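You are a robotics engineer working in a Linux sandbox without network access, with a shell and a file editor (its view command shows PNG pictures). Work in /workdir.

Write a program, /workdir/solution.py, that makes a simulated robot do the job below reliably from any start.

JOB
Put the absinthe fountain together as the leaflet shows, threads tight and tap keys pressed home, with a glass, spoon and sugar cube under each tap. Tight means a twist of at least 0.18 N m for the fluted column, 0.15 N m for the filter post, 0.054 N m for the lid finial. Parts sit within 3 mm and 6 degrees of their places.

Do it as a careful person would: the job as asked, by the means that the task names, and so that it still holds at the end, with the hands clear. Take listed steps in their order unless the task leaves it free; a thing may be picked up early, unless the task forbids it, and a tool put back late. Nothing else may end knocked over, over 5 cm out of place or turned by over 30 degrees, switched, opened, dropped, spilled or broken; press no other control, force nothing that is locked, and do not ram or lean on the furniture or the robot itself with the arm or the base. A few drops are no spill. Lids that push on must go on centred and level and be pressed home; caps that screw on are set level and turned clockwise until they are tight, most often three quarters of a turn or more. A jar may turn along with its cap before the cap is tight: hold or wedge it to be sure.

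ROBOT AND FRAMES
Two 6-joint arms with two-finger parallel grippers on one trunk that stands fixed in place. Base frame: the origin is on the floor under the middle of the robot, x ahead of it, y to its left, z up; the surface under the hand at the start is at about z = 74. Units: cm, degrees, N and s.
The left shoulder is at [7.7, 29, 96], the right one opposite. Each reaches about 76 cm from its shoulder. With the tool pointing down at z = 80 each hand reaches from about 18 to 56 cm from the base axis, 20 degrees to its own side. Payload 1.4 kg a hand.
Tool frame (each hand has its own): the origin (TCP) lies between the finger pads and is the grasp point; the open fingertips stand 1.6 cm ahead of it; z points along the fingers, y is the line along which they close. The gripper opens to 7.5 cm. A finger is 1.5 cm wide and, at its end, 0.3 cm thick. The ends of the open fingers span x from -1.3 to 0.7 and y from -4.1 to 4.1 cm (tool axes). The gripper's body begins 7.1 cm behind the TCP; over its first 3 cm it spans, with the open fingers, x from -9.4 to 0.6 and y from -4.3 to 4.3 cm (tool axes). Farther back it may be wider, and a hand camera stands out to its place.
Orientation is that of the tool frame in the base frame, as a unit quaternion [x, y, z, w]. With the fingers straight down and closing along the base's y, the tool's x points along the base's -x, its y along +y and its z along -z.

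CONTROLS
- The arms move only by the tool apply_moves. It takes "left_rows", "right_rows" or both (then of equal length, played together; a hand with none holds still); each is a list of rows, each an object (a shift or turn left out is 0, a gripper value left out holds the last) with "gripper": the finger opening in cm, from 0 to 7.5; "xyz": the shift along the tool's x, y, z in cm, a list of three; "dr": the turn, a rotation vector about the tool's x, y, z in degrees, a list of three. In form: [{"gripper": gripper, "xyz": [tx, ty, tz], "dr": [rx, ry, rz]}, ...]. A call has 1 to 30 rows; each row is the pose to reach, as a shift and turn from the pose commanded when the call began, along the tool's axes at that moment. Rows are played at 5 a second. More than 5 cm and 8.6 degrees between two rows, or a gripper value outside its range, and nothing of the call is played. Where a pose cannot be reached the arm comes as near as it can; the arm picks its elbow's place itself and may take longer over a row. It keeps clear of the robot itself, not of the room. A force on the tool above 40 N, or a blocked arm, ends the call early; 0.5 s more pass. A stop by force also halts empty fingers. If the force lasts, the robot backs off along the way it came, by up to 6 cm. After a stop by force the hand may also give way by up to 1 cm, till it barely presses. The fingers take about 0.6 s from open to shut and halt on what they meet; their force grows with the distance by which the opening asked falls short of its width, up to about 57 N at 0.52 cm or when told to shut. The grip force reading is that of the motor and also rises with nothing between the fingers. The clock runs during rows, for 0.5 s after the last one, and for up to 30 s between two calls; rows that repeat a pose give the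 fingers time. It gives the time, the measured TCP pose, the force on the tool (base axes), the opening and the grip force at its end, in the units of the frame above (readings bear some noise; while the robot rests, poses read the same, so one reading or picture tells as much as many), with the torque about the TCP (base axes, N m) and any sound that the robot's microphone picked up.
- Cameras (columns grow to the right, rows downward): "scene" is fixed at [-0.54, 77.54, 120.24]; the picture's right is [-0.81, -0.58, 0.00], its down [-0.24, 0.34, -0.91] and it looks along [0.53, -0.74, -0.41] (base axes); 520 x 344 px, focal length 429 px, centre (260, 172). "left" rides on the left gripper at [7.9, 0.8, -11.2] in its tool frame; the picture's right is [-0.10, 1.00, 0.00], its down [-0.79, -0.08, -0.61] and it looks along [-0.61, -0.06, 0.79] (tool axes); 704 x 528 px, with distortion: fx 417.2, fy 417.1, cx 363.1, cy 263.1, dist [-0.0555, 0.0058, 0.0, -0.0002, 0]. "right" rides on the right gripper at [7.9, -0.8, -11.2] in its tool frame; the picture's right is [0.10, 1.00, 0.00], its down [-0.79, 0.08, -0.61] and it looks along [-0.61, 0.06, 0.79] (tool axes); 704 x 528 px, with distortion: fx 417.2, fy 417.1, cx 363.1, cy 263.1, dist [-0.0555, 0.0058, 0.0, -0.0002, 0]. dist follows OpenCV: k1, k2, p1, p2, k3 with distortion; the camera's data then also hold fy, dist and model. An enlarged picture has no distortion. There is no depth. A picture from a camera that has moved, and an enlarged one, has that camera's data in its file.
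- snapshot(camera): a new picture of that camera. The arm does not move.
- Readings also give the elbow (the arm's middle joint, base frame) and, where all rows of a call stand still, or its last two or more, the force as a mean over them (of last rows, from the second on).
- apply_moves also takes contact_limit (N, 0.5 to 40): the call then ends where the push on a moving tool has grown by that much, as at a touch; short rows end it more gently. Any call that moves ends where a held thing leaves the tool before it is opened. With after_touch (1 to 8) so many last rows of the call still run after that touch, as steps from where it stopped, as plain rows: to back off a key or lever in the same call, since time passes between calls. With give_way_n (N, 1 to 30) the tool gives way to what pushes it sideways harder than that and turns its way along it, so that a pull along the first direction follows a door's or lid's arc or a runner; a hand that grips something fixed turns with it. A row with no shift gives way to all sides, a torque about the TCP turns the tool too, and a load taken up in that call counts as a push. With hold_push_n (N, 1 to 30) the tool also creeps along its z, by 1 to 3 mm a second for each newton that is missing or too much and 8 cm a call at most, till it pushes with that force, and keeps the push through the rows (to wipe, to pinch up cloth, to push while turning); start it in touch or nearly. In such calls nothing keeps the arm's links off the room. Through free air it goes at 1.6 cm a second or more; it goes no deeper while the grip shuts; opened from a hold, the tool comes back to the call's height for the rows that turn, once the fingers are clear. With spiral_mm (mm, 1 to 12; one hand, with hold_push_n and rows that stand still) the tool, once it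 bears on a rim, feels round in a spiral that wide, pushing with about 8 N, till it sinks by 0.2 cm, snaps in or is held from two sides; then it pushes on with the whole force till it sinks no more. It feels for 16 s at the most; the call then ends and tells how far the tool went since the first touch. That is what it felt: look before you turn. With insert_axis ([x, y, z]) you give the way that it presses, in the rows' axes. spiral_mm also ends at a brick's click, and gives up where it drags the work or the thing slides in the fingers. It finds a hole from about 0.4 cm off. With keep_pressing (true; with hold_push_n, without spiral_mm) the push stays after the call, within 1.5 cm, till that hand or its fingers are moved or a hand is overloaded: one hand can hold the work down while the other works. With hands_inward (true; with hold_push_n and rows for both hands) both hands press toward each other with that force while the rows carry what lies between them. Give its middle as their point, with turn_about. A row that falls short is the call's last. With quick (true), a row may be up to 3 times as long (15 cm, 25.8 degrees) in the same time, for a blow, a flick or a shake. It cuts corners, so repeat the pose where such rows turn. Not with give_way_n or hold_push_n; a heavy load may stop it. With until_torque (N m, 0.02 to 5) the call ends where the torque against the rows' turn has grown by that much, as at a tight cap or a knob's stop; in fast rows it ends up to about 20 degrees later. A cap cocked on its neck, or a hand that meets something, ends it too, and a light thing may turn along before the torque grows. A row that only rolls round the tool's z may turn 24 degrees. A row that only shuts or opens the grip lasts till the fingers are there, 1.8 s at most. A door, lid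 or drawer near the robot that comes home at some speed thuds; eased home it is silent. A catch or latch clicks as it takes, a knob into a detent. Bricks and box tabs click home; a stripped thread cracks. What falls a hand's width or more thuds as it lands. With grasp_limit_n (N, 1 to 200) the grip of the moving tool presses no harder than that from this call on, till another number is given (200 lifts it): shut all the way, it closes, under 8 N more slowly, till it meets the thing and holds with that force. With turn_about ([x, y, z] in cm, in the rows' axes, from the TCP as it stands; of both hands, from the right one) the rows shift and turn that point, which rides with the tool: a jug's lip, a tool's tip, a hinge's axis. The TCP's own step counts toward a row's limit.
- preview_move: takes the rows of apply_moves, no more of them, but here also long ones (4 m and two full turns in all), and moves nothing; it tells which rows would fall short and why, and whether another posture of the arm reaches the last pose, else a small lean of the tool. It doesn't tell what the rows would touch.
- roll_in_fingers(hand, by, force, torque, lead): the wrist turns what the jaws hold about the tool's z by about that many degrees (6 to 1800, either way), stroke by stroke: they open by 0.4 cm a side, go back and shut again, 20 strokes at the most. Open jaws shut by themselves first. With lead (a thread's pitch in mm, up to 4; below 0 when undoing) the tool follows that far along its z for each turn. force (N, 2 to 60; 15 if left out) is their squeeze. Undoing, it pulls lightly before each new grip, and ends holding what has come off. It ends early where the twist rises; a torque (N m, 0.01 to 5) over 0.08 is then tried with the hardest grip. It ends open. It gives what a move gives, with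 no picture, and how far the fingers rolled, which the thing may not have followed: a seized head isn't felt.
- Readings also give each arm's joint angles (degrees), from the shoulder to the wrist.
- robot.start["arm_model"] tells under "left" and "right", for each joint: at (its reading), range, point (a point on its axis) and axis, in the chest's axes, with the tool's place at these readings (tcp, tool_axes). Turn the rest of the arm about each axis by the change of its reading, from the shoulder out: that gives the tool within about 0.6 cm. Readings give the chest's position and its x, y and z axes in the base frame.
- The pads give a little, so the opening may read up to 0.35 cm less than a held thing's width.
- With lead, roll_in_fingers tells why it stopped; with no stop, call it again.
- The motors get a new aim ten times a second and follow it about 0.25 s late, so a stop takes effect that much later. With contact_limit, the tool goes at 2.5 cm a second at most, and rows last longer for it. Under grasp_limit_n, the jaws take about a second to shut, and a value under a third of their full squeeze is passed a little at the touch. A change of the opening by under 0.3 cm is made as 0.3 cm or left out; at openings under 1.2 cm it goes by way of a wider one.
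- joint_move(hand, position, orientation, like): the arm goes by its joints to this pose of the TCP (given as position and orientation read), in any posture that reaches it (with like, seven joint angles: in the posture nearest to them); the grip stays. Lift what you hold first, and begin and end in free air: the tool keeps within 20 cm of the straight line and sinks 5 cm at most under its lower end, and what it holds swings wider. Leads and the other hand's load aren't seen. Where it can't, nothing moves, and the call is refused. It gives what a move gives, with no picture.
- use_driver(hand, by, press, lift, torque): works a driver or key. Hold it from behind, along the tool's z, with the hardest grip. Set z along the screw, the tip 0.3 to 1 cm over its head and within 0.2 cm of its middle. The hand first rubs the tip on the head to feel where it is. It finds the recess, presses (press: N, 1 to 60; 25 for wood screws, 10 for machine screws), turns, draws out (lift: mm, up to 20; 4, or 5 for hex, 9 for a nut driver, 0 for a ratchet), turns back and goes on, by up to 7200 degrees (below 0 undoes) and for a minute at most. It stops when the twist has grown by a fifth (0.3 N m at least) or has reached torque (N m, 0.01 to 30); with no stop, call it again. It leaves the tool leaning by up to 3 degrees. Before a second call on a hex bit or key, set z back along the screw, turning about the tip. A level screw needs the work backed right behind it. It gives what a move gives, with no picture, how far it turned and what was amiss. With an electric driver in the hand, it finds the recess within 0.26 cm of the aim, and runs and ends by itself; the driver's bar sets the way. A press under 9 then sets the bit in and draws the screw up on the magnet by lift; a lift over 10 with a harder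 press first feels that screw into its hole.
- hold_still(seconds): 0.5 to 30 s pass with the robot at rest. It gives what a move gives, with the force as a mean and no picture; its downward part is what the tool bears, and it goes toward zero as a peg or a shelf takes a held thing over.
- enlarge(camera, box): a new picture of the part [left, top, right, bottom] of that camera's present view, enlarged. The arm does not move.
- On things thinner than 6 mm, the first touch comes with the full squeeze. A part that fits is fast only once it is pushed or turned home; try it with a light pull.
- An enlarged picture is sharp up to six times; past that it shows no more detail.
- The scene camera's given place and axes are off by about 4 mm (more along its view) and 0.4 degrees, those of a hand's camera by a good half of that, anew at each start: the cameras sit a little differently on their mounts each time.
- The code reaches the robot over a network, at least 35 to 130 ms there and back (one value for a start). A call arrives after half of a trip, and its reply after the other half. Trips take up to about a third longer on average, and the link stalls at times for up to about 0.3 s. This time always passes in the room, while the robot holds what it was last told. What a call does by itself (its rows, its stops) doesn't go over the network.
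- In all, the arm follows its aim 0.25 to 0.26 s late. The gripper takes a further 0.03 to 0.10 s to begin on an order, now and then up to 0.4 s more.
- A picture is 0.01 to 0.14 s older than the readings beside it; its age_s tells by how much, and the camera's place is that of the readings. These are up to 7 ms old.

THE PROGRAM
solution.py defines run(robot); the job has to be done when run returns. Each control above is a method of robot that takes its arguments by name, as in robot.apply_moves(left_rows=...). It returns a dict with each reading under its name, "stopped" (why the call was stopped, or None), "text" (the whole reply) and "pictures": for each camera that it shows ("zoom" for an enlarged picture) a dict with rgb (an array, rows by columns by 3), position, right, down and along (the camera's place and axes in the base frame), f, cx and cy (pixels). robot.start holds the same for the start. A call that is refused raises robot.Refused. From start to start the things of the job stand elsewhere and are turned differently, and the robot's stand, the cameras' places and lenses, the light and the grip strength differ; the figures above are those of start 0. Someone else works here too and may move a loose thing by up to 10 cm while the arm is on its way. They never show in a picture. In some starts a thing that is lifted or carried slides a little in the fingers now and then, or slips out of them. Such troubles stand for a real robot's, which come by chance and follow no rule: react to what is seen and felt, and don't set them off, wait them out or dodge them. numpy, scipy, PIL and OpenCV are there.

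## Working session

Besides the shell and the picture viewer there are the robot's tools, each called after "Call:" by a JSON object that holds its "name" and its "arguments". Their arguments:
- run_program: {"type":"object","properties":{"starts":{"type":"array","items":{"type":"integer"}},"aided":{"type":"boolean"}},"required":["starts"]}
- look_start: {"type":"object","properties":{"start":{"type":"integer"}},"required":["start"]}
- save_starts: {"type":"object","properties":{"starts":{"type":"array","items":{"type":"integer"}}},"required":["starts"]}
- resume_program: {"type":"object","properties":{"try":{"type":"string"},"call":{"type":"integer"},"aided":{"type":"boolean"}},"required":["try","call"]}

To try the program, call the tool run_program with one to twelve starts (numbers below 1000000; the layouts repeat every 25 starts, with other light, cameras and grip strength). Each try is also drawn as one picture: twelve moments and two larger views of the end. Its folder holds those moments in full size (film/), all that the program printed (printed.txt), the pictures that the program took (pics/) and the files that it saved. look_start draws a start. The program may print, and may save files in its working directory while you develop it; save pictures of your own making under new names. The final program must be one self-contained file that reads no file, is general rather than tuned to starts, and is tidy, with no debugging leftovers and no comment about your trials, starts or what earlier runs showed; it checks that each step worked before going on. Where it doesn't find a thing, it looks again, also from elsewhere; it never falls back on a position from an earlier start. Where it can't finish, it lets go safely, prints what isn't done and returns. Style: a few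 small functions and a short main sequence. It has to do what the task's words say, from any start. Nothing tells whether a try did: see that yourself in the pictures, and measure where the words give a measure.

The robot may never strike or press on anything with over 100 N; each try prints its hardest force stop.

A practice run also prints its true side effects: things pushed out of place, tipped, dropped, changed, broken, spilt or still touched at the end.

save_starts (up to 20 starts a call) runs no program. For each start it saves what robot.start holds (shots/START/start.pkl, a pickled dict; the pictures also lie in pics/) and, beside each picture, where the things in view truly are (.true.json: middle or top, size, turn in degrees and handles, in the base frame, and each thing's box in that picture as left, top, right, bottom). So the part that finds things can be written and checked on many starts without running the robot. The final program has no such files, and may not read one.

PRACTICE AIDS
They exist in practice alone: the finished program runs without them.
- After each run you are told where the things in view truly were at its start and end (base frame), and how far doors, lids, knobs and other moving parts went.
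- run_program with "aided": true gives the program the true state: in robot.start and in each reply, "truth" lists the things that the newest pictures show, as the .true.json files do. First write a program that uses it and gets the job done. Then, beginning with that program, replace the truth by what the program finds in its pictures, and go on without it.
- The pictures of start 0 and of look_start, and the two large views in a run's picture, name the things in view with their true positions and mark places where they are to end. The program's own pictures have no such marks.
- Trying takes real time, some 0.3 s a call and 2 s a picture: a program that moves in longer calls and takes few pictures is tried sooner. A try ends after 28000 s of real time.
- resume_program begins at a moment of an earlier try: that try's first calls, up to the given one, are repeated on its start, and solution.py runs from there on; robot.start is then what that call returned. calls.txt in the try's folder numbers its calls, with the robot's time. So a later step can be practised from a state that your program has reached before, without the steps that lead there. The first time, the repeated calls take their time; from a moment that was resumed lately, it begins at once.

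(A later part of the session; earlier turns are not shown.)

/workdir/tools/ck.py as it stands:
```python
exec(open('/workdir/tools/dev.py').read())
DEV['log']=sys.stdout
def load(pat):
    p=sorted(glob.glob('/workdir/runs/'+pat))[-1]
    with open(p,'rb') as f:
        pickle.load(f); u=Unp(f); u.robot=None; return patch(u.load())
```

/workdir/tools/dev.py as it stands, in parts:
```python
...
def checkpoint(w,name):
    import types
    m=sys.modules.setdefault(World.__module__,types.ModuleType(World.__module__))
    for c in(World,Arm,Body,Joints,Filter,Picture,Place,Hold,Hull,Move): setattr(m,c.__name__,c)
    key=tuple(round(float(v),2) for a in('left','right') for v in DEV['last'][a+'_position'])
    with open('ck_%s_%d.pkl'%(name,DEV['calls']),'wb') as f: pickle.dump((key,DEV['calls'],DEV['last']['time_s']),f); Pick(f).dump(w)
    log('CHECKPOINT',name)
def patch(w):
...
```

Call:
{"name": "run_program", "arguments": {"starts": [4,6,11,12,13,14,15,19], "aided": true}}

```text
start 4: the program ran to its end; ended at 2133 s after 1186 calls; force stops 1, the hardest at 45 N; side effects: none; picture: runs/044_start4/film.png
truly, at the start (base frame, cm): marble plinth middle [39.0, -3.0, 76.5], turned -90.0 degrees; bell foot middle [30.8, 21.7, 75.1], turned 19.0 degrees; green knop middle [27.0, -0.8, 74.8], turned -75.0 degrees; tap crosspiece middle [19.9, -2.9, 75.5], turned 94.0 degrees; rubber gasket middle [29.4, -12.3, 75.6], turned -101.0 degrees; fountain bowl middle [60.4, 12.8, 78.5], turned -166.0 degrees; domed lid middle [56.9, 26.9, 76.2], turned 38.0 degrees; pewter saucer middle [34.5, -30.8, 74.7], turned -4.0 degrees; absinthe glass middle [45.7, -31.5, 79.2], turned 155.0 degrees; slotted spoon middle [19.8, -30.8, 75.6],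 turned -91.0 degrees; sugar cube middle [40.0, -24.7, 74.7], turned 147.0 degrees; pewter saucer middle [34.1, -39.7, 74.7], turned -55.0 degrees; absinthe glass middle [45.5, -41.7, 79.2], turned 143.0 degrees; slotted spoon middle [25.2, -30.9, 75.6], turned -91.0 degrees; sugar cube middle [27.5, 13.5, 74.7], turned 78.0 degrees; fluted column middle [18.2, 32.4, 84.6], turned -84.0 degrees
truly, at the end (base frame, cm): marble plinth middle [39.0, -3.0, 76.5], turned -90.0 degrees; bell foot middle [39.0, -3.0, 76.7], turned -6.0 degrees; green knop middle [39.0, -3.0, 89.4], turned -52.0 degrees; tap crosspiece middle [39.1, -3.1, 91.7], turned 88.0 degrees; rubber gasket middle [39.1, -3.0, 93.4], turned -126.0 degrees; fountain bowl middle [39.0, -3.1, 98.2], turned 164.0 degrees; domed lid middle [39.1, -3.1, 104.2], turned -108.0 degrees; pewter saucer middle [39.0, 7.0, 75.8], turned 62.0 degrees; absinthe glass middle [39.0, 7.0, 80.6], turned 173.0 degrees; slotted spoon middle [20.2, -30.5, 75.6], turned -120.0 degrees; sugar cube middle [40.0, -24.7, 74.7], turned 147.0 degrees; pewter saucer middle [39.1, -13.1, 75.8], turned -21.0 degrees; absinthe glass middle [39.1, -13.1, 80.6], turned -167.0 degrees; slotted spoon middle [36.3, 7.1, 86.0], turned -180.0 degrees; sugar cube middle [27.5, 13.5, 74.7], turned 78.0 degrees; fluted column middle [39.0, -3.0, 86.6], turned -160.0 degrees
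FAILED gave up on the spoon
{'the gasket does not go in': 1, 'stopped in row 7 (left hand): the force on the tool passed its limit at 45 N (the readings are from after the stop); the commanded pose is now the measured one': 1, 'missed the spoon': 1, 'found no way to move the spoon': 15}
calls 1186 pics 355 real 2892 robot 2725 cpu 136 mem 436

start 6: the program ran to its end; ended at 2388 s after 1306 calls; force stops 0; side effects: none; picture: runs/044_start6/film.png
truly, at the start (base frame, cm): marble plinth middle [39.0, -8.0, 76.5], turned -90.0 degrees; bell foot middle [31.6, 13.6, 75.1], turned -83.0 degrees; green knop middle [57.2, -0.5, 74.8], turned -147.0 degrees; tap crosspiece middle [17.7, -5.6, 75.5], turned -93.0 degrees; rubber gasket middle [26.7, -19.6, 75.6], turned -76.0 degrees; fountain bowl middle [65.0, 11.9, 78.5], turned -97.0 degrees; domed lid middle [47.0, 22.3, 76.2], turned -71.0 degrees; pewter saucer middle [44.5, -44.0, 74.7], turned 0.0 degrees; absinthe glass middle [52.5, -15.9, 79.2], turned 117.0 degrees; slotted spoon middle [20.6, -37.1, 75.6], turned -94.0 degrees; sugar cube middle [49.0, -30.7, 74.7], turned 58.0 degrees; pewter saucer middle [33.4, -42.6, 74.7], turned -97.0 degrees; absinthe glass middle [40.8, -29.8, 79.2], turned -26.0 degrees; slotted spoon middle [25.9, -37.4, 75.6], turned -94.0 degrees; sugar cube middle [31.1, -29.9, 74.7], turned -135.0 degrees; fluted column middle [20.9, 26.2, 84.6], turned -79.0 degrees
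truly, at the end (base frame, cm): marble plinth middle [39.0, -8.0, 76.5], turned -90.0 degrees; bell foot middle [39.0, -8.0, 76.7], turned -106.0 degrees; green knop middle [39.0, -8.0, 89.4], turned -170.0 degrees; tap crosspiece middle [39.0, -7.9, 91.7], turned 90.0 degrees; rubber gasket middle [39.0, -8.0, 93.4], turned -36.0 degrees; fountain bowl middle [39.0, -7.9, 98.2], turned -130.0 degrees; domed lid middle [39.0, -7.8, 104.2], turned -132.0 degrees; pewter saucer middle [39.0, -18.1, 75.8], turned 34.0 degrees; absinthe glass middle [39.0, 2.0, 80.6], turned -168.0 degrees; slotted spoon middle [36.3, -18.2, 86.0], turned 180.0 degrees; sugar cube middle [39.1, -18.1, 86.8], turned 0.0 degrees; pewter saucer middle [39.0, 1.9, 75.8], turned -110.0 degrees; absinthe glass middle [39.0, -18.2, 80.6], turned -15.0 degrees; slotted spoon middle [36.3, 2.1, 86.0], turned -180.0 degrees; sugar cube middle [39.0, 1.9, 86.8], turned 179.0 degrees; fluted column middle [39.0, -8.0, 86.6], turned -179.0 degrees
END []
{}
calls 1306 pics 384 real 3117 robot 2853 cpu 153 mem 443

start 11: the program ran to its end; ended at 2348 s after 1416 calls; force stops 0; side effects: none; picture: runs/044_start11/film.png
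truly, at the start (base frame, cm): marble plinth middle [59.3, -3.7, 76.5], turned -94.0 degrees; bell foot middle [52.3, 18.3, 75.1], turned -94.0 degrees; green knop middle [31.2, 6.3, 74.8], turned -70.0 degrees; tap crosspiece middle [33.2, -10.1, 75.5], turned -77.0 degrees; rubber gasket middle [44.9, -10.0, 75.6], turned -69.0 degrees; fountain bowl middle [70.1, 23.4, 78.5], turned 54.0 degrees; domed lid middle [51.6, 31.5, 76.2], turned 2.0 degrees; pewter saucer middle [46.6, -21.7, 74.7], turned 175.0 degrees; absinthe glass middle [52.1, -32.5, 79.2], turned 94.0 degrees; slotted spoon middle [33.9, -33.5, 75.6], turned -86.0 degrees; sugar cube middle [60.2, -44.3, 74.7], turned -53.0 degrees; pewter saucer middle [47.8, -40.6, 74.7], turned -179.0 degrees; absinthe glass middle [63.7, -37.2, 79.2], turned -63.0 degrees; slotted spoon middle [39.2, -33.1, 75.6], turned -86.0 degrees; sugar cube middle [68.9, -8.2, 74.7], turned -125.0 degrees; fluted column middle [36.7, 28.4, 84.6], turned -92.0 degrees
truly, at the end (base frame, cm): marble plinth middle [59.3, -3.7, 76.5], turned -94.0 degrees; bell foot middle [59.3, -3.7, 76.7], turned -107.0 degrees; green knop middle [59.4, -3.7, 89.4], turned -107.0 degrees; tap crosspiece middle [59.4, -3.7, 91.7], turned -95.0 degrees; rubber gasket middle [59.3, -3.8, 93.4], turned -101.0 degrees; fountain bowl middle [59.3, -3.6, 98.2], turned 20.0 degrees; domed lid middle [59.2, -3.7, 104.2], turned -64.0 degrees; pewter saucer middle [60.1, 6.3, 75.8], turned -147.0 degrees; absinthe glass middle [60.1, 6.2, 80.6], turned 120.0 degrees; slotted spoon middle [55.8, -13.5, 86.0], turned 176.0 degrees; sugar cube middle [58.4, -13.8, 86.8], turned -6.0 degrees; pewter saucer middle [58.6, -13.6, 75.8], turned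 -173.0 degrees; absinthe glass middle [58.6, -13.8, 80.6], turned -42.0 degrees; slotted spoon middle [57.3, 6.5, 86.0], turned 176.0 degrees; sugar cube middle [59.9, 6.2, 86.8], turned -91.0 degrees; fluted column middle [59.3, -3.7, 86.6], turned -136.0 degrees
END []
{}
calls 1416 pics 414 real 3097 robot 2991 cpu 109 mem 454

start 12: the program ran to its end; ended at 2578 s after 1392 calls; force stops 0; side effects: none; picture: runs/044_start12/film.png
truly, at the start (base frame, cm): marble plinth middle [49.0, 7.0, 76.5], turned -90.0 degrees; bell foot middle [40.9, 27.9, 75.1], turned -168.0 degrees; green knop middle [54.9, 31.8, 74.8], turned -100.0 degrees; tap crosspiece middle [27.9, 11.2, 75.5], turned 105.0 degrees; rubber gasket middle [37.0, 3.1, 75.6], turned -92.0 degrees; fountain bowl middle [70.2, 21.6, 78.5], turned -151.0 degrees; domed lid middle [53.3, 42.1, 76.2], turned 1.0 degrees; pewter saucer middle [47.8, -13.1, 74.7], turned -102.0 degrees; absinthe glass middle [60.2, -15.4, 79.2], turned -14.0 degrees; slotted spoon middle [30.6, -19.8, 75.6], turned -73.0 degrees; sugar cube middle [67.3, -1.5, 74.7], turned -16.0 degrees; pewter saucer middle [38.6, -4.8, 74.7], turned -16.0 degrees; absinthe glass middle [63.6, -24.6, 79.2], turned 172.0 degrees; slotted spoon middle [35.8, -18.2, 75.6], turned -73.0 degrees; sugar cube middle [36.6, 12.0, 74.7], turned 141.0 degrees; fluted column middle [30.3, 42.0, 84.6], turned -92.0 degrees
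truly, at the end (base frame, cm): marble plinth middle [49.0, 6.9, 76.5], turned -90.0 degrees; bell foot middle [48.9, 7.0, 76.7], turned 170.0 degrees; green knop middle [49.0, 7.0, 89.4], turned -130.0 degrees; tap crosspiece middle [49.0, 7.0, 91.7], turned 91.0 degrees; rubber gasket middle [48.9, 6.9, 93.4], turned -94.0 degrees; fountain bowl middle [48.9, 6.9, 98.2], turned -173.0 degrees; domed lid middle [49.0, 6.9, 104.2], turned -47.0 degrees; pewter saucer middle [49.0, -3.0, 75.8], turned -58.0 degrees; absinthe glass middle [48.9, 17.0, 80.6], turned -12.0 degrees; slotted spoon middle [46.3, -3.1, 86.0], turned 180.0 degrees; sugar cube middle [49.1, -3.0, 86.8], turned -94.0 degrees; pewter saucer middle [48.9, 16.9, 75.8], turned 17.0 degrees; absinthe glass middle [49.1, -3.0, 80.6], turned -160.0 degrees; slotted spoon middle [46.4, 16.9, 86.0], turned 180.0 degrees; sugar cube middle [49.1, 16.8, 86.8], turned 92.0 degrees; fluted column middle [49.0, 6.9, 86.6], turned -117.0 degrees
END []
{'the column does not go in': 2, 'a thing slipped from the fingers': 2, 'missed the spoon': 1}
calls 1392 pics 427 real 3215 robot 3021 cpu 131 mem 433

start 13: the program ran to its end; ended at 2115 s after 1188 calls; force stops 0; side effects: none; picture: runs/044_start13/film.png
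truly, at the start (base frame, cm): marble plinth middle [56.5, -13.7, 76.5], turned 90.0 degrees; bell foot middle [51.1, 6.8, 75.1], turned -83.0 degrees; green knop middle [45.8, -1.1, 74.8], turned 16.0 degrees; tap crosspiece middle [30.3, -10.0, 75.5], turned -104.0 degrees; rubber gasket middle [46.4, -20.4, 75.6], turned -60.0 degrees; fountain bowl middle [79.1, 10.6, 78.5], turned 99.0 degrees; domed lid middle [51.9, 20.0, 76.2], turned -87.0 degrees; pewter saucer middle [54.4, -34.4, 74.7], turned -81.0 degrees; absinthe glass middle [66.9, -40.6, 79.2], turned -168.0 degrees; slotted spoon middle [32.8, -40.0, 75.6], turned -96.0 degrees; sugar cube middle [38.8, -12.2, 74.7], turned -62.0 degrees; pewter saucer middle [50.9, -43.9, 74.7], turned -152.0 degrees; absinthe glass middle [67.9, -22.5, 79.2], turned 116.0 degrees; slotted spoon middle [38.1, -40.6, 75.6], turned -96.0 degrees; sugar cube middle [32.1, -26.7, 74.7], turned -1.0 degrees; fluted column middle [37.0, 21.2, 84.6], turned -90.0 degrees
truly, at the end (base frame, cm): marble plinth middle [56.6, -13.7, 76.5], turned 90.0 degrees; bell foot middle [56.5, -13.7, 76.7], turned -105.0 degrees; green knop middle [56.5, -13.8, 89.4], turned -6.0 degrees; tap crosspiece middle [56.5, -13.8, 91.7], turned -87.0 degrees; rubber gasket middle [56.5, -13.8, 93.4], turned -47.0 degrees; fountain bowl middle [56.5, -13.8, 98.2], turned 55.0 degrees; domed lid middle [56.3, -13.8, 104.2], turned -151.0 degrees; pewter saucer middle [56.6, -3.8, 75.8], turned -87.0 degrees; absinthe glass middle [56.3, -23.8, 80.6], turned -151.0 degrees; slotted spoon middle [53.6, -23.7, 86.0], turned 180.0 degrees; sugar cube middle [56.4, -3.7, 86.8], turned -1.0 degrees; pewter saucer middle [56.4, -23.7,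 75.8], turned -78.0 degrees; absinthe glass middle [56.7, -3.9, 80.6], turned 54.0 degrees; slotted spoon middle [53.9, -3.7, 86.0], turned -180.0 degrees; sugar cube middle [56.4, -23.7, 86.8], turned -91.0 degrees; fluted column middle [56.6, -13.7, 86.6], turned -147.0 degrees
END []
{}
calls 1188 pics 336 real 2659 robot 2558 cpu 103 mem 456

start 14: the program ran to its end; ended at 2247 s after 1228 calls; force stops 0; side effects: none; picture: runs/044_start14/film.png
truly, at the start (base frame, cm): marble plinth middle [41.4, 6.9, 76.5], turned -95.0 degrees; bell foot middle [28.8, 27.2, 75.1], turned -89.0 degrees; green knop middle [49.1, 29.9, 74.8], turned 27.0 degrees; tap crosspiece middle [21.0, 7.0, 75.5], turned -90.0 degrees; rubber gasket middle [30.6, 0.6, 75.6], turned -81.0 degrees; fountain bowl middle [62.0, 22.6, 78.5], turned -81.0 degrees; domed lid middle [33.0, 37.1, 76.2], turned -84.0 degrees; pewter saucer middle [53.5, 6.9, 74.7], turned -163.0 degrees; absinthe glass middle [46.7, -15.7, 79.2], turned 126.0 degrees; slotted spoon middle [18.9, -22.7, 75.6], turned -96.0 degrees; sugar cube middle [26.3, 16.2, 74.7], turned 146.0 degrees; pewter saucer middle [35.7, -25.8, 74.7], turned 83.0 degrees; absinthe glass middle [51.1, -32.7, 79.2], turned -40.0 degrees; slotted spoon middle [24.3, -23.2, 75.6], turned -96.0 degrees; sugar cube middle [28.5, -4.8, 74.7], turned 72.0 degrees; fluted column middle [19.1, 37.3, 84.6], turned -83.0 degrees
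truly, at the end (base frame, cm): marble plinth middle [41.3, 6.8, 76.5], turned -95.0 degrees; bell foot middle [41.3, 6.8, 76.7], turned 174.0 degrees; tap crosspiece middle [41.4, 6.9, 91.7], turned -96.0 degrees; pewter saucer middle [42.2, 16.9, 75.8], turned -127.0 degrees; absinthe glass middle [42.3, 16.8, 80.6], turned 89.0 degrees; slotted spoon middle [21.5, -22.5, 75.6], turned -120.0 degrees; sugar cube middle [26.3, 16.2, 74.7], turned 146.0 degrees; pewter saucer middle [40.4, -3.1, 75.8], turned 128.0 degrees; absinthe glass middle [40.4, -3.3, 80.6], turned -19.0 degrees; slotted spoon middle [39.6, 17.1, 86.0], turned 175.0 degrees; sugar cube middle [45.9, -16.1, 74.7], turned -1.0 degrees; fluted column middle [41.3, 6.8, 86.6], turned -117.0 degrees; short tree arm middle [37.5, -52.0, 74.9], turned 0.0 degrees; spoon rack middle [21.9, -20.0, 74.7], turned -95.0 degrees; gasket peg middle [30.7, 0.6, 75.1], turned -81.0 degrees; medium tree arm middle [43.5, -59.5, 74.9], turned 0.0 degrees
FAILED gave up on the spoon
{'missed the spoon': 4, 'found no way to move the spoon': 11}
calls 1228 pics 403 real 2921 robot 2642 cpu 137 mem 454

start 15: the program ran to its end; ended at 401 s after 196 calls; force stops 0; side effects: none; picture: runs/044_start15/film.png
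truly, at the start (base frame, cm): marble plinth middle [43.3, -7.3, 76.5], turned -89.0 degrees; bell foot middle [34.8, 12.4, 75.1], turned -90.0 degrees; green knop middle [58.4, -13.0, 74.8], turned 83.0 degrees; tap crosspiece middle [23.2, -10.0, 75.5], turned -92.0 degrees; rubber gasket middle [31.7, -4.0, 75.6], turned -103.0 degrees; fountain bowl middle [67.4, 13.2, 78.5], turned 40.0 degrees; domed lid middle [42.5, 24.0, 76.2], turned -89.0 degrees; pewter saucer middle [60.1, -23.5, 74.7], turned 150.0 degrees; absinthe glass middle [50.6, -33.3, 79.2], turned 95.0 degrees; slotted spoon middle [23.1, -34.8, 75.6], turned -90.0 degrees; sugar cube middle [34.8, 1.4, 74.7], turned -159.0 degrees; pewter saucer middle [41.2, -43.1, 74.7], turned -117.0 degrees; absinthe glass middle [53.8, -41.4, 79.2], turned 2.0 degrees; slotted spoon middle [28.5, -34.8, 75.6], turned -90.0 degrees; sugar cube middle [40.1, -27.5, 74.7], turned -119.0 degrees; fluted column middle [36.0, 26.7, 76.5], turned -87.0 degrees
truly, at the end (base frame, cm): marble plinth middle [43.3, -7.3, 76.5], turned -89.0 degrees; bell foot middle [34.8, 12.4, 75.1], turned -90.0 degrees; green knop middle [58.4, -13.0, 74.8], turned 83.0 degrees; tap crosspiece middle [23.2, -10.0, 75.5], turned -92.0 degrees; rubber gasket middle [31.7, -4.0, 75.6], turned -103.0 degrees; fountain bowl middle [67.4, 13.2, 78.5], turned 40.0 degrees; domed lid middle [42.5, 24.0, 76.2], turned -89.0 degrees; pewter saucer middle [60.1, -23.5, 74.7], turned 150.0 degrees; absinthe glass middle [50.6, -33.3, 79.2], turned 95.0 degrees; slotted spoon middle [23.1, -34.8, 75.6], turned -90.0 degrees; sugar cube middle [34.8, 1.4, 74.7], turned -159.0 degrees; pewter saucer middle [41.2, -43.1, 74.7], turned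 -117.0 degrees; absinthe glass middle [53.8, -41.4, 79.2], turned 2.0 degrees; slotted spoon middle [28.5, -34.8, 75.6], turned -90.0 degrees; sugar cube middle [40.1, -27.5, 74.7], turned -119.0 degrees; fluted column middle [36.0, 26.7, 76.5], turned -87.0 degrees
FAILED can't find the column
{}
calls 196 pics 90 real 370 robot 286 cpu 51 mem 445

start 19: the program ran to its end; ended at 1777 s after 877 calls; force stops 0; side effects: none; picture: runs/044_start19/film.png
truly, at the start (base frame, cm): marble plinth middle [44.0, -8.0, 76.5], turned -90.0 degrees; bell foot middle [41.5, 11.6, 75.1], turned 5.0 degrees; green knop middle [53.3, -8.6, 74.8], turned -132.0 degrees; tap crosspiece middle [23.8, -6.2, 75.5], turned -84.0 degrees; rubber gasket middle [32.2, -18.8, 75.6], turned -92.0 degrees; fountain bowl middle [58.8, 6.2, 78.5], turned -25.0 degrees; domed lid middle [47.4, 21.9, 76.2], turned 171.0 degrees; pewter saucer middle [55.9, -17.0, 74.7], turned 116.0 degrees; absinthe glass middle [45.0, -34.0, 79.2], turned 96.0 degrees; slotted spoon middle [23.1, -36.0, 75.6], turned -97.0 degrees; sugar cube middle [44.5, -25.9, 74.7], turned -128.0 degrees; pewter saucer middle [38.9, -44.7, 74.7], turned -174.0 degrees; absinthe glass middle [51.7, -44.0, 79.2], turned -178.0 degrees; slotted spoon middle [28.5, -36.7, 75.6], turned -97.0 degrees; sugar cube middle [49.6, -27.0, 74.7], turned -69.0 degrees; fluted column middle [26.3, 24.8, 84.6], turned -66.0 degrees
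truly, at the end (base frame, cm): marble plinth middle [44.0, -8.0, 76.5], turned -90.0 degrees; bell foot middle [43.9, -8.0, 76.7], turned -14.0 degrees; green knop middle [44.0, -8.0, 89.4], turned -121.0 degrees; tap crosspiece middle [43.9, -8.1, 91.7], turned -89.0 degrees; rubber gasket middle [44.0, -8.0, 93.4], turned -82.0 degrees; fountain bowl middle [43.9, -7.9, 98.2], turned -41.0 degrees; domed lid middle [47.4, 21.9, 76.2], turned 171.0 degrees; pewter saucer middle [55.9, -17.0, 74.7], turned 116.0 degrees; absinthe glass middle [45.0, -34.0, 79.2], turned 96.0 degrees; slotted spoon middle [23.1, -36.0, 75.6], turned -97.0 degrees; sugar cube middle [44.5, -25.9, 74.7], turned -128.0 degrees; pewter saucer middle [38.9, -44.7, 74.7], turned -174.0 degrees; absinthe glass middle [51.7, -44.0, 79.2], turned -178.0 degrees; slotted spoon middle [28.5, -36.7, 75.6], turned -97.0 degrees; sugar cube middle [49.6, -27.0, 74.7], turned -69.0 degrees; fluted column middle [44.0, -8.0, 86.6], turned -166.0 degrees
FAILED can't find the post
{'a thing slipped from the fingers': 2, "can't find the post": 3}
calls 877 pics 333 real 1636 robot 1435 cpu 108 mem 432
```

```bash
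cd /workdir; for s in 4 6 11 12 13 14 19; do echo "== $s"; grep -E "YAW.*crosspiece|CHECKPOINT (cross|bowl|post|lid|finial|key)" runs/044_start$s/log.txt | sed -E "s/YAW \{.*'crosspiece': ([-0-9.]+).*/\1/; s/CHECKPOINT //" | paste -sd' '; done
```

```text
== 4
[261] crosspiece [292] crosspiece [472] 92.0 [478] bowl [509] post [580] 91.0 [585] 92.0 [586] 90.0 [593] postdone [624] lid [693] finial [711] 89.0 [712] 90.0 [716] 89.0 [718] 90.0 [719] 89.0 [744] 88.0 [756] finialdone [799] key [817] keydone [896] key [916] keydone
== 6
[280] crosspiece [309] crosspiece [390] bowl [415] post [441] post [487] post [571] postdone [610] lid [688] finial [729] 90.0 [741] finialdone [787] key [804] keydone [883] key [901] keydone
== 11
[375] crosspiece [451] bowl [488] post [621] -95.0 [634] postdone [665] lid [696] finial [761] finialdone [829] -96.0 [838] key [854] keydone [931] -95.0 [939] key [958] keydone
== 12
[467] crosspiece [543] bowl [566] post [600] post [682] 92.0 [689] postdone [719] lid [826] finial [877] finialdone [898] key [919] 91.0 [927] key [944] keydone [983] key [997] keydone
== 13
[268] crosspiece [336] bowl [360] post [401] post [499] -86.0 [505] -87.0 [512] postdone [558] lid [635] finial [692] finialdone [782] key [800] keydone [823] key [863] key [883] keydone
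== 14
[249] crosspiece [279] crosspiece [355] bowl [378] post [409] post [477] -93.0 [483] -96.0 [490] postdone [525] lid [561] finial [615] finialdone [645] -97.0 [648] -96.0 [654] key [672] keydone [747] key [761] keydone
== 19
[317] crosspiece [384] bowl
```

```bash
cd /workdir; for s in 4 12 14 19; do echo "== $s"; grep -E "MISHAP|find_again|seek " runs/044_start$s/log.txt | grep -v "no way" | cut -c1-190; done
```

```text
== 4
[49] seek key [25.15 29.32 75.01] 0.34 20
[396] MISHAP the gasket does not go in ['attempt', 'mount', 'mount', 'carry', 'deliver', 'insert']
[644] MISHAP the finial may have rolled ['attempt', 'mount', 'mount', 'carry', 'deliver']
[658] seek finial [42.1  27.47 75.32] 0.56 5
[663] find_again finial at [41.99 27.36 75.14] lean 102
[837] MISHAP the key may have rolled ['attempt', 'mount', 'mount', 'carry', 'deliver']
[851] seek key [48.36 31.38 75.01] 0.43 5
[855] find_again key at [48.28 31.5  74.97] lean 103
[1120] MISHAP missed the spoon ['attempt', 'mount', 'mount', 'carry', 'pick', 'pick']
[1166] seek spoon [ 21.4 -28.4  75.5] 0.62 17
[1171] find_again spoon at [ 21.41 -28.44  75.5 ] lean 0
== 12
[49] seek key [25.2  -7.77 75.01] 0.32 20
[49] seek key [54.   25.43 75.01] 0.35 20
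[216] MISHAP the column does not go in ['attempt', 'mount', 'mount', 'carry', 'deliver', 'insert']
[283] MISHAP the column does not go in ['attempt', 'mount', 'mount', 'carry', 'deliver', 'insert']
[736] MISHAP the finial may have rolled ['attempt', 'mount', 'mount', 'carry', 'deliver']
[754] seek finial [ 48.3  -22.53  75.32] 0.60 5
[759] find_again finial at [ 48.3  -22.54  75.4 ] lean 102
[773] MISHAP a thing slipped from the fingers ['attempt', 'mount', 'mount', 'carry', 'deliver', 'insert', 'stage', 'approach', 'travel', 'follow', 'follow', 'play']
[792] seek finial [ 52.79 -19.28  75.32] 0.62 5
[797] find_again finial at [ 52.89 -19.41  75.43] lean 103
[1129] MISHAP a thing slipped from the fingers ['attempt', 'mount', 'mount', 'carry', 'deliver', 'insert', 'stage', 'approach', 'travel', 'follow', 'follow', 'play']
[1147] seek spoon [ 35.48 -18.78  75.5 ] 0.49 5
[1151] find_again spoon at [ 35.3  -18.82  75.76] lean 4
[1160] MISHAP missed the spoon ['attempt', 'mount', 'mount', 'carry', 'pick', 'pick']
[1178] seek spoon [ 35.61 -18.72  75.5 ] 0.45 5
[1182] find_again spoon at [ 35.33 -18.69  75.83] lean 8
[1327] MISHAP the sugar may have rolled ['attempt', 'mount', 'mount', 'carry', 'deliver']
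[1345] seek sugar [36.04 10.04 74.  ] 0.60 5
[1349] find_again sugar at [36.03 10.06 73.97] lean 0
== 14
[49] seek rest [ 22.31 -20.16  74.  ] 0.29 20
[690] MISHAP the key may have rolled ['attempt', 'mount', 'mount', 'carry', 'deliver']
[704] seek key [45.81 41.58 75.01] 0.55 5
[708] find_again key at [45.94 41.65 74.98] lean 103
[963] MISHAP missed the spoon ['attempt', 'mount', 'mount', 'carry', 'pick', 'pick']
[1005] seek spoon [ 20.6 -20.2  75.5] 0.66 16
[1010] find_again spoon at [ 20.58 -20.03  75.49] lean 0
[1021] MISHAP missed the spoon ['attempt', 'mount', 'mount', 'carry', 'pick', 'pick']
[1066] seek spoon [ 21.6 -20.   75.5] 0.67 17
[1071] find_again spoon at [ 21.69 -19.96  75.49] lean 0
[1080] MISHAP missed the spoon ['attempt', 'mount', 'mount', 'carry', 'pick', 'pick']
[1121] seek spoon [ 22.4 -19.8  75.5] 0.67 16
[1126] find_again spoon at [ 22.4  -19.85  75.49] lean 0
[1154] MISHAP missed the spoon ['attempt', 'mount', 'mount', 'carry', 'pick', 'pick']
[1200] seek spoon [ 23.  -20.2  75.5] 0.68 18
[1206] find_again spoon at [ 23.04 -20.19  75.48] lean 0
== 19
[49] seek key [30.28  3.45 75.01] 0.34 20
[49] seek key [33.77 -4.2  75.01] 0.35 20
[223] MISHAP a thing slipped from the fingers ['attempt', 'mount', 'mount', 'carry', 'deliver', 'insert', 'stage', 'approach', 'travel', 'follow', 'follow', 'play']
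[243] seek knop [52.85 -8.49 74.  ] 0.52 5
[249] find_again knop at [52.91 -8.55 73.99] lean 1
[396] MISHAP a thing slipped from the fingers ['attempt', 'mount', 'mount', 'carry', 'pick', 'pick', 'glide', 'glide', 'slide', 'follow', 'follow', 'play']
[417] seek post [16.06  8.02 75.43] 0.19 5
[424] seek post [31.78  3.2  75.43] 0.10 5
[468] seek post [27.01 -1.33 75.43] 0.18 17
[473] seek post [32.15  2.47 75.43] 0.15 17
[516] seek post [25.38 -0.48 75.43] 0.21 18
[522] seek post [ 19.15 -51.2   75.43] 0.15 18
[527] find_again FAILED can't find the post
[541] seek post [ 40.06 -66.79  75.43] 0.17 5
[545] seek post [  5.76 -51.79  75.43] 0.12 5
[584] seek post [ 22.95 -51.2   75.43] 0.14 16
[588] seek post [ 20.15 -51.2   75.43] 0.13 16
[628] seek post [31.12  3.13 75.43] 0.18 17
[632] seek post [ 50.45 -51.4   75.43] 0.11 17
[636] find_again FAILED can't find the post
[650] seek post [ 37.76 -67.19  75.43] 0.18 5
[654] seek post [ 34.79 -68.71  75.43] 0.13 5
[698] seek post [31.32  2.93 75.43] 0.15 18
[703] seek post [ 18.81 -49.53  75.43] 0.14 18
[747] seek post [ 19.85 -49.6   75.43] 0.19 18
[751] seek post [ 30.38 -30.12  75.43] 0.18 18
[755] find_again FAILED can't find the post
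[772] seek post [ 30.79 -30.71  75.43] 0.17 5
[778] seek post [ 42.22 -29.71  75.43] 0.10 5
[816] seek post [ 17.4  -12.55  75.43] 0.17 16
[821] seek post [26.93 -2.75 75.43] 0.13 16
[865] seek post [30.92  2.93 75.43] 0.15 19
[870] seek post [33.08 -7.02 75.43] 0.11 19
[877] find_again FAILED can't find the post
    find_again(world, lost[0])
  File "/workdir/src/h_find.py", line 337, in find_again
```

```bash
cd /workdir; export OMP_NUM_THREADS=1 OPENBLAS_NUM_THREADS=1; cat tmp/st.py; for s in 6 11 12 13; do echo == $s; python3 tmp/st.py "044_start$s/ck_end*"; done; grep -E "perch|carry (glass|spoon|sugar|saucer)" runs/044_start13/log.txt | cut -c1-120
```

```text
import sys; A=sys.argv[1:]; sys.argv=sys.argv[:1]
exec(open('/workdir/tools/ck.py').read())
for a in A:
    w=load(a); print(a)
    for p in w.parts:
        if p.kind in SETTING and p.parent is p.place.base:
            T=inv(w.plinth.pose)@p.pose; print('  ',p.kind,'rel plinth',T[:3,3].round(2),'yaw %.1f'%heading(T[:3,0]),'seat',p.place.seat[:2,3].round(2),'off',untwist(inv(p.place.pose)@p.pose).round(2))
== 6
044_start6/ck_end*
   saucer rel plinth [ 9.82 -0.01  1.06] yaw 0.0 seat [10.  0.] off [ 0.02  0.02  0.   -0.18 -0.01 -0.04]
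   saucer rel plinth [-10.11  -0.     1.07] yaw 0.0 seat [-10.   0.] off [-0.14 -0.12 -0.   -0.11 -0.   -0.03]
   glass rel plinth [ 9.96 -0.05  1.44] yaw 0.0 seat [ 0.05 -0.  ] off [-0.3   0.02  0.    0.09 -0.04  0.08]
   glass rel plinth [-10.17  -0.02   1.45] yaw 0.0 seat [ 0.03 -0.02] off [-0.22  0.01  0.   -0.09  0.    0.09]
   spoon rel plinth [10.02 -0.06 11.91] yaw 90.3 seat [ 0.01 -0.01] off [ 0.14 -0.05  0.28 -0.05 -0.05 -0.03]
   spoon rel plinth [-10.17  -0.05  11.94] yaw 89.9 seat [ 0.11 -0.07] off [ 0.03  0.1  -0.07 -0.03  0.09 -0.01]
   sugar rel plinth [ 9.82 -0.   12.11] yaw 89.5 seat [0.05 0.06] off [-0.09 -0.36 -0.74  0.01  0.14 -0.  ]
   sugar rel plinth [-10.12  -0.    12.13] yaw 89.5 seat [ 0.02 -0.09] off [-0.1  -0.57 -0.39  0.03  0.04 -0.01]
== 11
044_start11/ck_end*
   saucer rel plinth [10.08 -0.    1.07] yaw -0.0 seat [10.  0.] off [ 0.04 -0.07 -0.    0.08 -0.   -0.03]
   saucer rel plinth [-9.87 -0.05  1.06] yaw -0.0 seat [-10.   0.] off [-0.08 -0.23 -0.    0.13 -0.05 -0.04]
   glass rel plinth [ 9.96 -0.02  1.44] yaw -0.0 seat [-0.05 -0.02] off [-0.15  0.19 -0.   -0.07  0.01  0.07]
   glass rel plinth [-10.02  -0.08   1.45] yaw -0.0 seat [-0.02  0.03] off [-0.11 -0.01 -0.   -0.13 -0.07  0.09]
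   spoon rel plinth [10.02  0.07 11.91] yaw 90.0 seat [ 0.02 -0.01] off [-0.13 -0.13 -0.02  0.08 -0.03 -0.03]
   spoon rel plinth [-10.02  -0.02  11.91] yaw 89.8 seat [ 0.07 -0.  ] off [ 0.14 -0.11 -0.19  0.03  0.03 -0.04]
   sugar rel plinth [ 9.89  0.17 12.12] yaw 92.1 seat [-0.06  0.02] off [ 0.38 -1.03  2.17  0.16  0.11  0.01]
   sugar rel plinth [-10.07   0.15  12.1 ] yaw 89.1 seat [ 0.03 -0.04] off [-0.41  0.95 -0.72  0.13  0.09 -0.01]
== 12
044_start12/ck_end*
   saucer rel plinth [10.05  0.07  1.07] yaw -0.0 seat [10.  0.] off [-0.08  0.03 -0.    0.05  0.07 -0.03]
   saucer rel plinth [-9.88 -0.02  1.08] yaw -0.0 seat [-10.   0.] off [-0.05 -0.09 -0.    0.12 -0.02 -0.02]
   glass rel plinth [10.11  0.11  1.45] yaw -0.0 seat [-0.   -0.04] off [-0.18  0.14 -0.    0.07  0.07  0.08]
   glass rel plinth [-9.88 -0.09  1.5 ] yaw 0.0 seat [-0.04  0.01] off [-0.24 -0.15  0.    0.04 -0.08  0.12]
   spoon rel plinth [10.06 -0.15 11.9 ] yaw 90.1 seat [-0.02 -0.1 ] off [ 0.16 -0.04  0.14 -0.2   0.07 -0.06]
   spoon rel plinth [-10.01  -0.1   11.94] yaw 90.0 seat [-0.04  0.04] off [ 0.09 -0.21 -0.01 -0.11  0.05 -0.06]
   sugar rel plinth [ 9.97 -0.02 12.21] yaw 91.5 seat [0.06 0.01] off [-0.68  0.65  1.38  0.06  0.07  0.12]
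   sugar rel plinth [-9.94 -0.07 12.11] yaw 87.1 seat [0.02 0.02] off [-0.29  0.33 -2.84  0.01 -0.1  -0.03]
== 13
044_start13/ck_end*
   saucer rel plinth [9.98 0.08 1.08] yaw -0.0 seat [10.  0.] off [ 0.07 -0.11 -0.   -0.02  0.08 -0.02]
   saucer rel plinth [-9.93  0.07  1.06] yaw -0.0 seat [-10.   0.] off [ 0.1  -0.23 -0.    0.07  0.07 -0.04]
   glass rel plinth [ 9.9  -0.06  1.49] yaw -0.0 seat [ 0.   -0.01] off [-0.3   0.18 -0.   -0.08 -0.13  0.12]
   glass rel plinth [-9.98  0.13  1.45] yaw -0.0 seat [-0.02 -0.03] off [-0.39  0.06  0.   -0.03  0.09  0.08]
   spoon rel plinth [10.07  0.06 11.96] yaw 90.3 seat [0.04 0.  ] off [-0.23 -0.18  0.3   0.08 -0.11 -0.03]
   spoon rel plinth [-9.97  0.18 11.93] yaw 89.8 seat [ 0.03 -0.12] off [-0.15 -0.1  -0.18  0.12  0.   -0.02]
   sugar rel plinth [ 9.93  0.13 12.06] yaw 90.3 seat [0.03 0.02] off [ 0.6   0.56  0.    0.05  0.11 -0.1 ]
   sugar rel plinth [-9.93  0.06 12.13] yaw 88.5 seat [-0.04  0.01] off [-0.76  0.93 -1.35 -0.08 -0.05  0.  ]
[914] carry saucer off [ 0.25 -0.17  0.    0.    0.02  0.01]
[950] carry saucer off [ 0.45 -0.11 -0.    0.03  0.06 -0.03]
[979] perch glass True [ 0.03 -0.03  0.07]
[984] carry glass off [-0.53  0.13 -0.   -0.08 -0.1   0.11]
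[1018] perch glass True [0.02 0.01 0.09]
[1023] carry glass off [-0.84 -0.3   0.   -0.03  0.11  0.08]
[1059] perch spoon False [-0.32 -0.14  1.04]
[1070] perch spoon True [ 0.01 -0.07  0.07]
[1074] carry spoon off [-0.1   0.03  0.29  0.06 -0.11 -0.04]
[1101] perch spoon True [ 0.04 -0.01  0.03]
[1105] carry spoon off [-0.17 -0.27 -0.26  0.03  0.02 -0.04]
[1129] perch sugar True [ 0.06 -0.01  0.01]
[1133] carry sugar off [-0.45  0.69 -1.71  0.15 -0.04 -0.02]
[1167] perch sugar True [0.04 0.03 0.04]
[1171] carry sugar off [-0.5   1.06 -0.91 -0.07 -0.05  0.  ]
```

```bash
cd /workdir; awk -F'[][]' '$2>=384 && $2<=400' runs/044_start19/log.txt | cut -c1-150 | grep -v TRUTH | head -40; grep TRUTH runs/044_start19/log.txt | grep -i post; grep stock runs/044_start19/log.txt | head -1 | cut -c1-1100; ls runs/044_start19/film runs/044_start19/*.pkl; ls runs/044_start19/pics | wc -l
```

```text
[384] CHECKPOINT bowl
[384] next_move post right fit pitch 55 merit -0.4 to goal
[386] travel left to [ 43.12   3.23 100.48] miss [ 0.09  0.13 -0.  ] 0.3deg
[387] travel right to [27.73 -2.26 85.62] miss [-0.01 -0.14 -0.14] 0.6deg
[388]   see right post 0.74/0.72 n=194 shift [-0.07 -0.04 -0.  ] turn 0.1
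[389] slide right miss [-0.07 -0.08 -0.03] 0.3deg (1.0,) F[-0.1 -0.2  1.8]
[390]   see right post 0.71/0.66 n=212 shift [-0.   -0.05  0.02] turn 0.0
[391] slide right miss [-0.07 -0.11 -0.03] 0.0deg (1.0,) F[ 0.7 -1.6  1.2]
[392] slide right miss [0.02 0.08 0.  ] 0.1deg (1.0,) F[-0.7 -2.3  0.5]
[393] grip right (0, 30) -> 2.50 26.0N
[394] grip right (0,) -> 2.50 26.0N
[395] TEXT stopped in row 4 (right hand): the held thing left the tool; the commanded pose is now the measured one
[396] slide FAILED a thing slipped from the fingers
[396] carry FAILED a thing slipped from the fingers
[396] MISHAP a thing slipped from the fingers ['attempt', 'mount', 'mount', 'carry', 'pick', 'pick', 'glide', 'glide', 'slide', 'follow', 'follow', 'p
[398] grip right (3.8,) -> 3.78 0.0N
[399] slide right miss [0.12 0.09 0.14] 0.3deg (0.7,) F[-0.7  0.3 -0.8]
[400]   see scene plinth 0.72/0.68 n=322 shift [0.   0.   0.02] turn 0.1
[223]   TRUTH filter post [28.1, -1.6, 77.8] 30.0 0 [74.0, 81.6]
[396]   TRUTH filter post [28.4, -1.4, 77.8] 30.0 0 [74.0, 81.6]
[63] stock [('plinth', [44.0, -8.0, 74.0], 0), ('leaflet', [64.0, -26.9, 74.2], 0), ('rack', [29.1, 18.2, 74.0], 0), ('spoon', [28.9, -34.1, 75.5], 0), ('spoon', [23.5, -33.4, 75.6], 0), ('rest', [26.3, -33.4, 74.0], 0), ('gasket', [32.1, -18.9, 75.4], 0), ('stand', [32.2, -18.9, 74.0], 0), ('knop', [53.2, -8.6, 74.0], 0), ('crosspiece', [23.7, -6.3, 74.1], 0), ('post', [23.1, 12.6, 75.0], 88), ('bowl', [58.8, 6.3, 73.9], 0), ('saucer', [38.9, -44.8, 73.9], 0), ('saucer', [55.8, -17.0, 73.9], 0), ('sugar', [49.6, -27.0, 73.9], 1), ('sugar', [44.5, -26.0, 74.0], 0), ('glass', [45.0, -34.1, 73.9], 0), ('glass', [51.9, -44.1, 74.0], 0), ('finial', [37.8, -27.4, 75.3], 103), ('key', [30.2, 3.4, 75.0], 102), ('key', [33.4, -4.2, 75.0], 105), ('foot',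 [41.3, 11.6, 74.0], 0), ('lid', [47.3, 22.0, 74.0], 0), ('column', [26.1, 24.8, 75.9], 0)]
runs/044_start19/again_243.pkl
runs/044_start19/again_417.pkl
runs/044_start19/again_468.pkl
runs/044_start19/again_516.pkl
runs/044_start19/again_541.pkl
runs/044_start19/again_584.pkl
runs/044_start19/again_628.pkl
runs/044_start19/again_650.pkl
runs/044_start19/again_698.pkl
runs/044_start19/again_747.pkl
runs/044_start19/again_772.pkl
runs/044_start19/again_816.pkl
runs/044_start19/again_865.pkl
runs/044_start19/ck_bowl_384.pkl
runs/044_start19/ck_column_147.pkl
runs/044_start19/ck_columndone_207.pkl
runs/044_start19/ck_crosspiece_317.pkl
runs/044_start19/ck_foot_120.pkl
runs/044_start19/ck_gasket_354.pkl
runs/044_start19/ck_knop_279.pkl
runs/044_start19/ck_stock_63.pkl
runs/044_start19/first.pkl

runs/044_start19/film:
00_0s.png
01_58s.png
02_111s.png
03_189s.png
04_269s.png
05_438s.png
06_611s.png
07_892s.png
08_1045s.png
09_1292s.png
10_1514s.png
11_1777s.png
672
```

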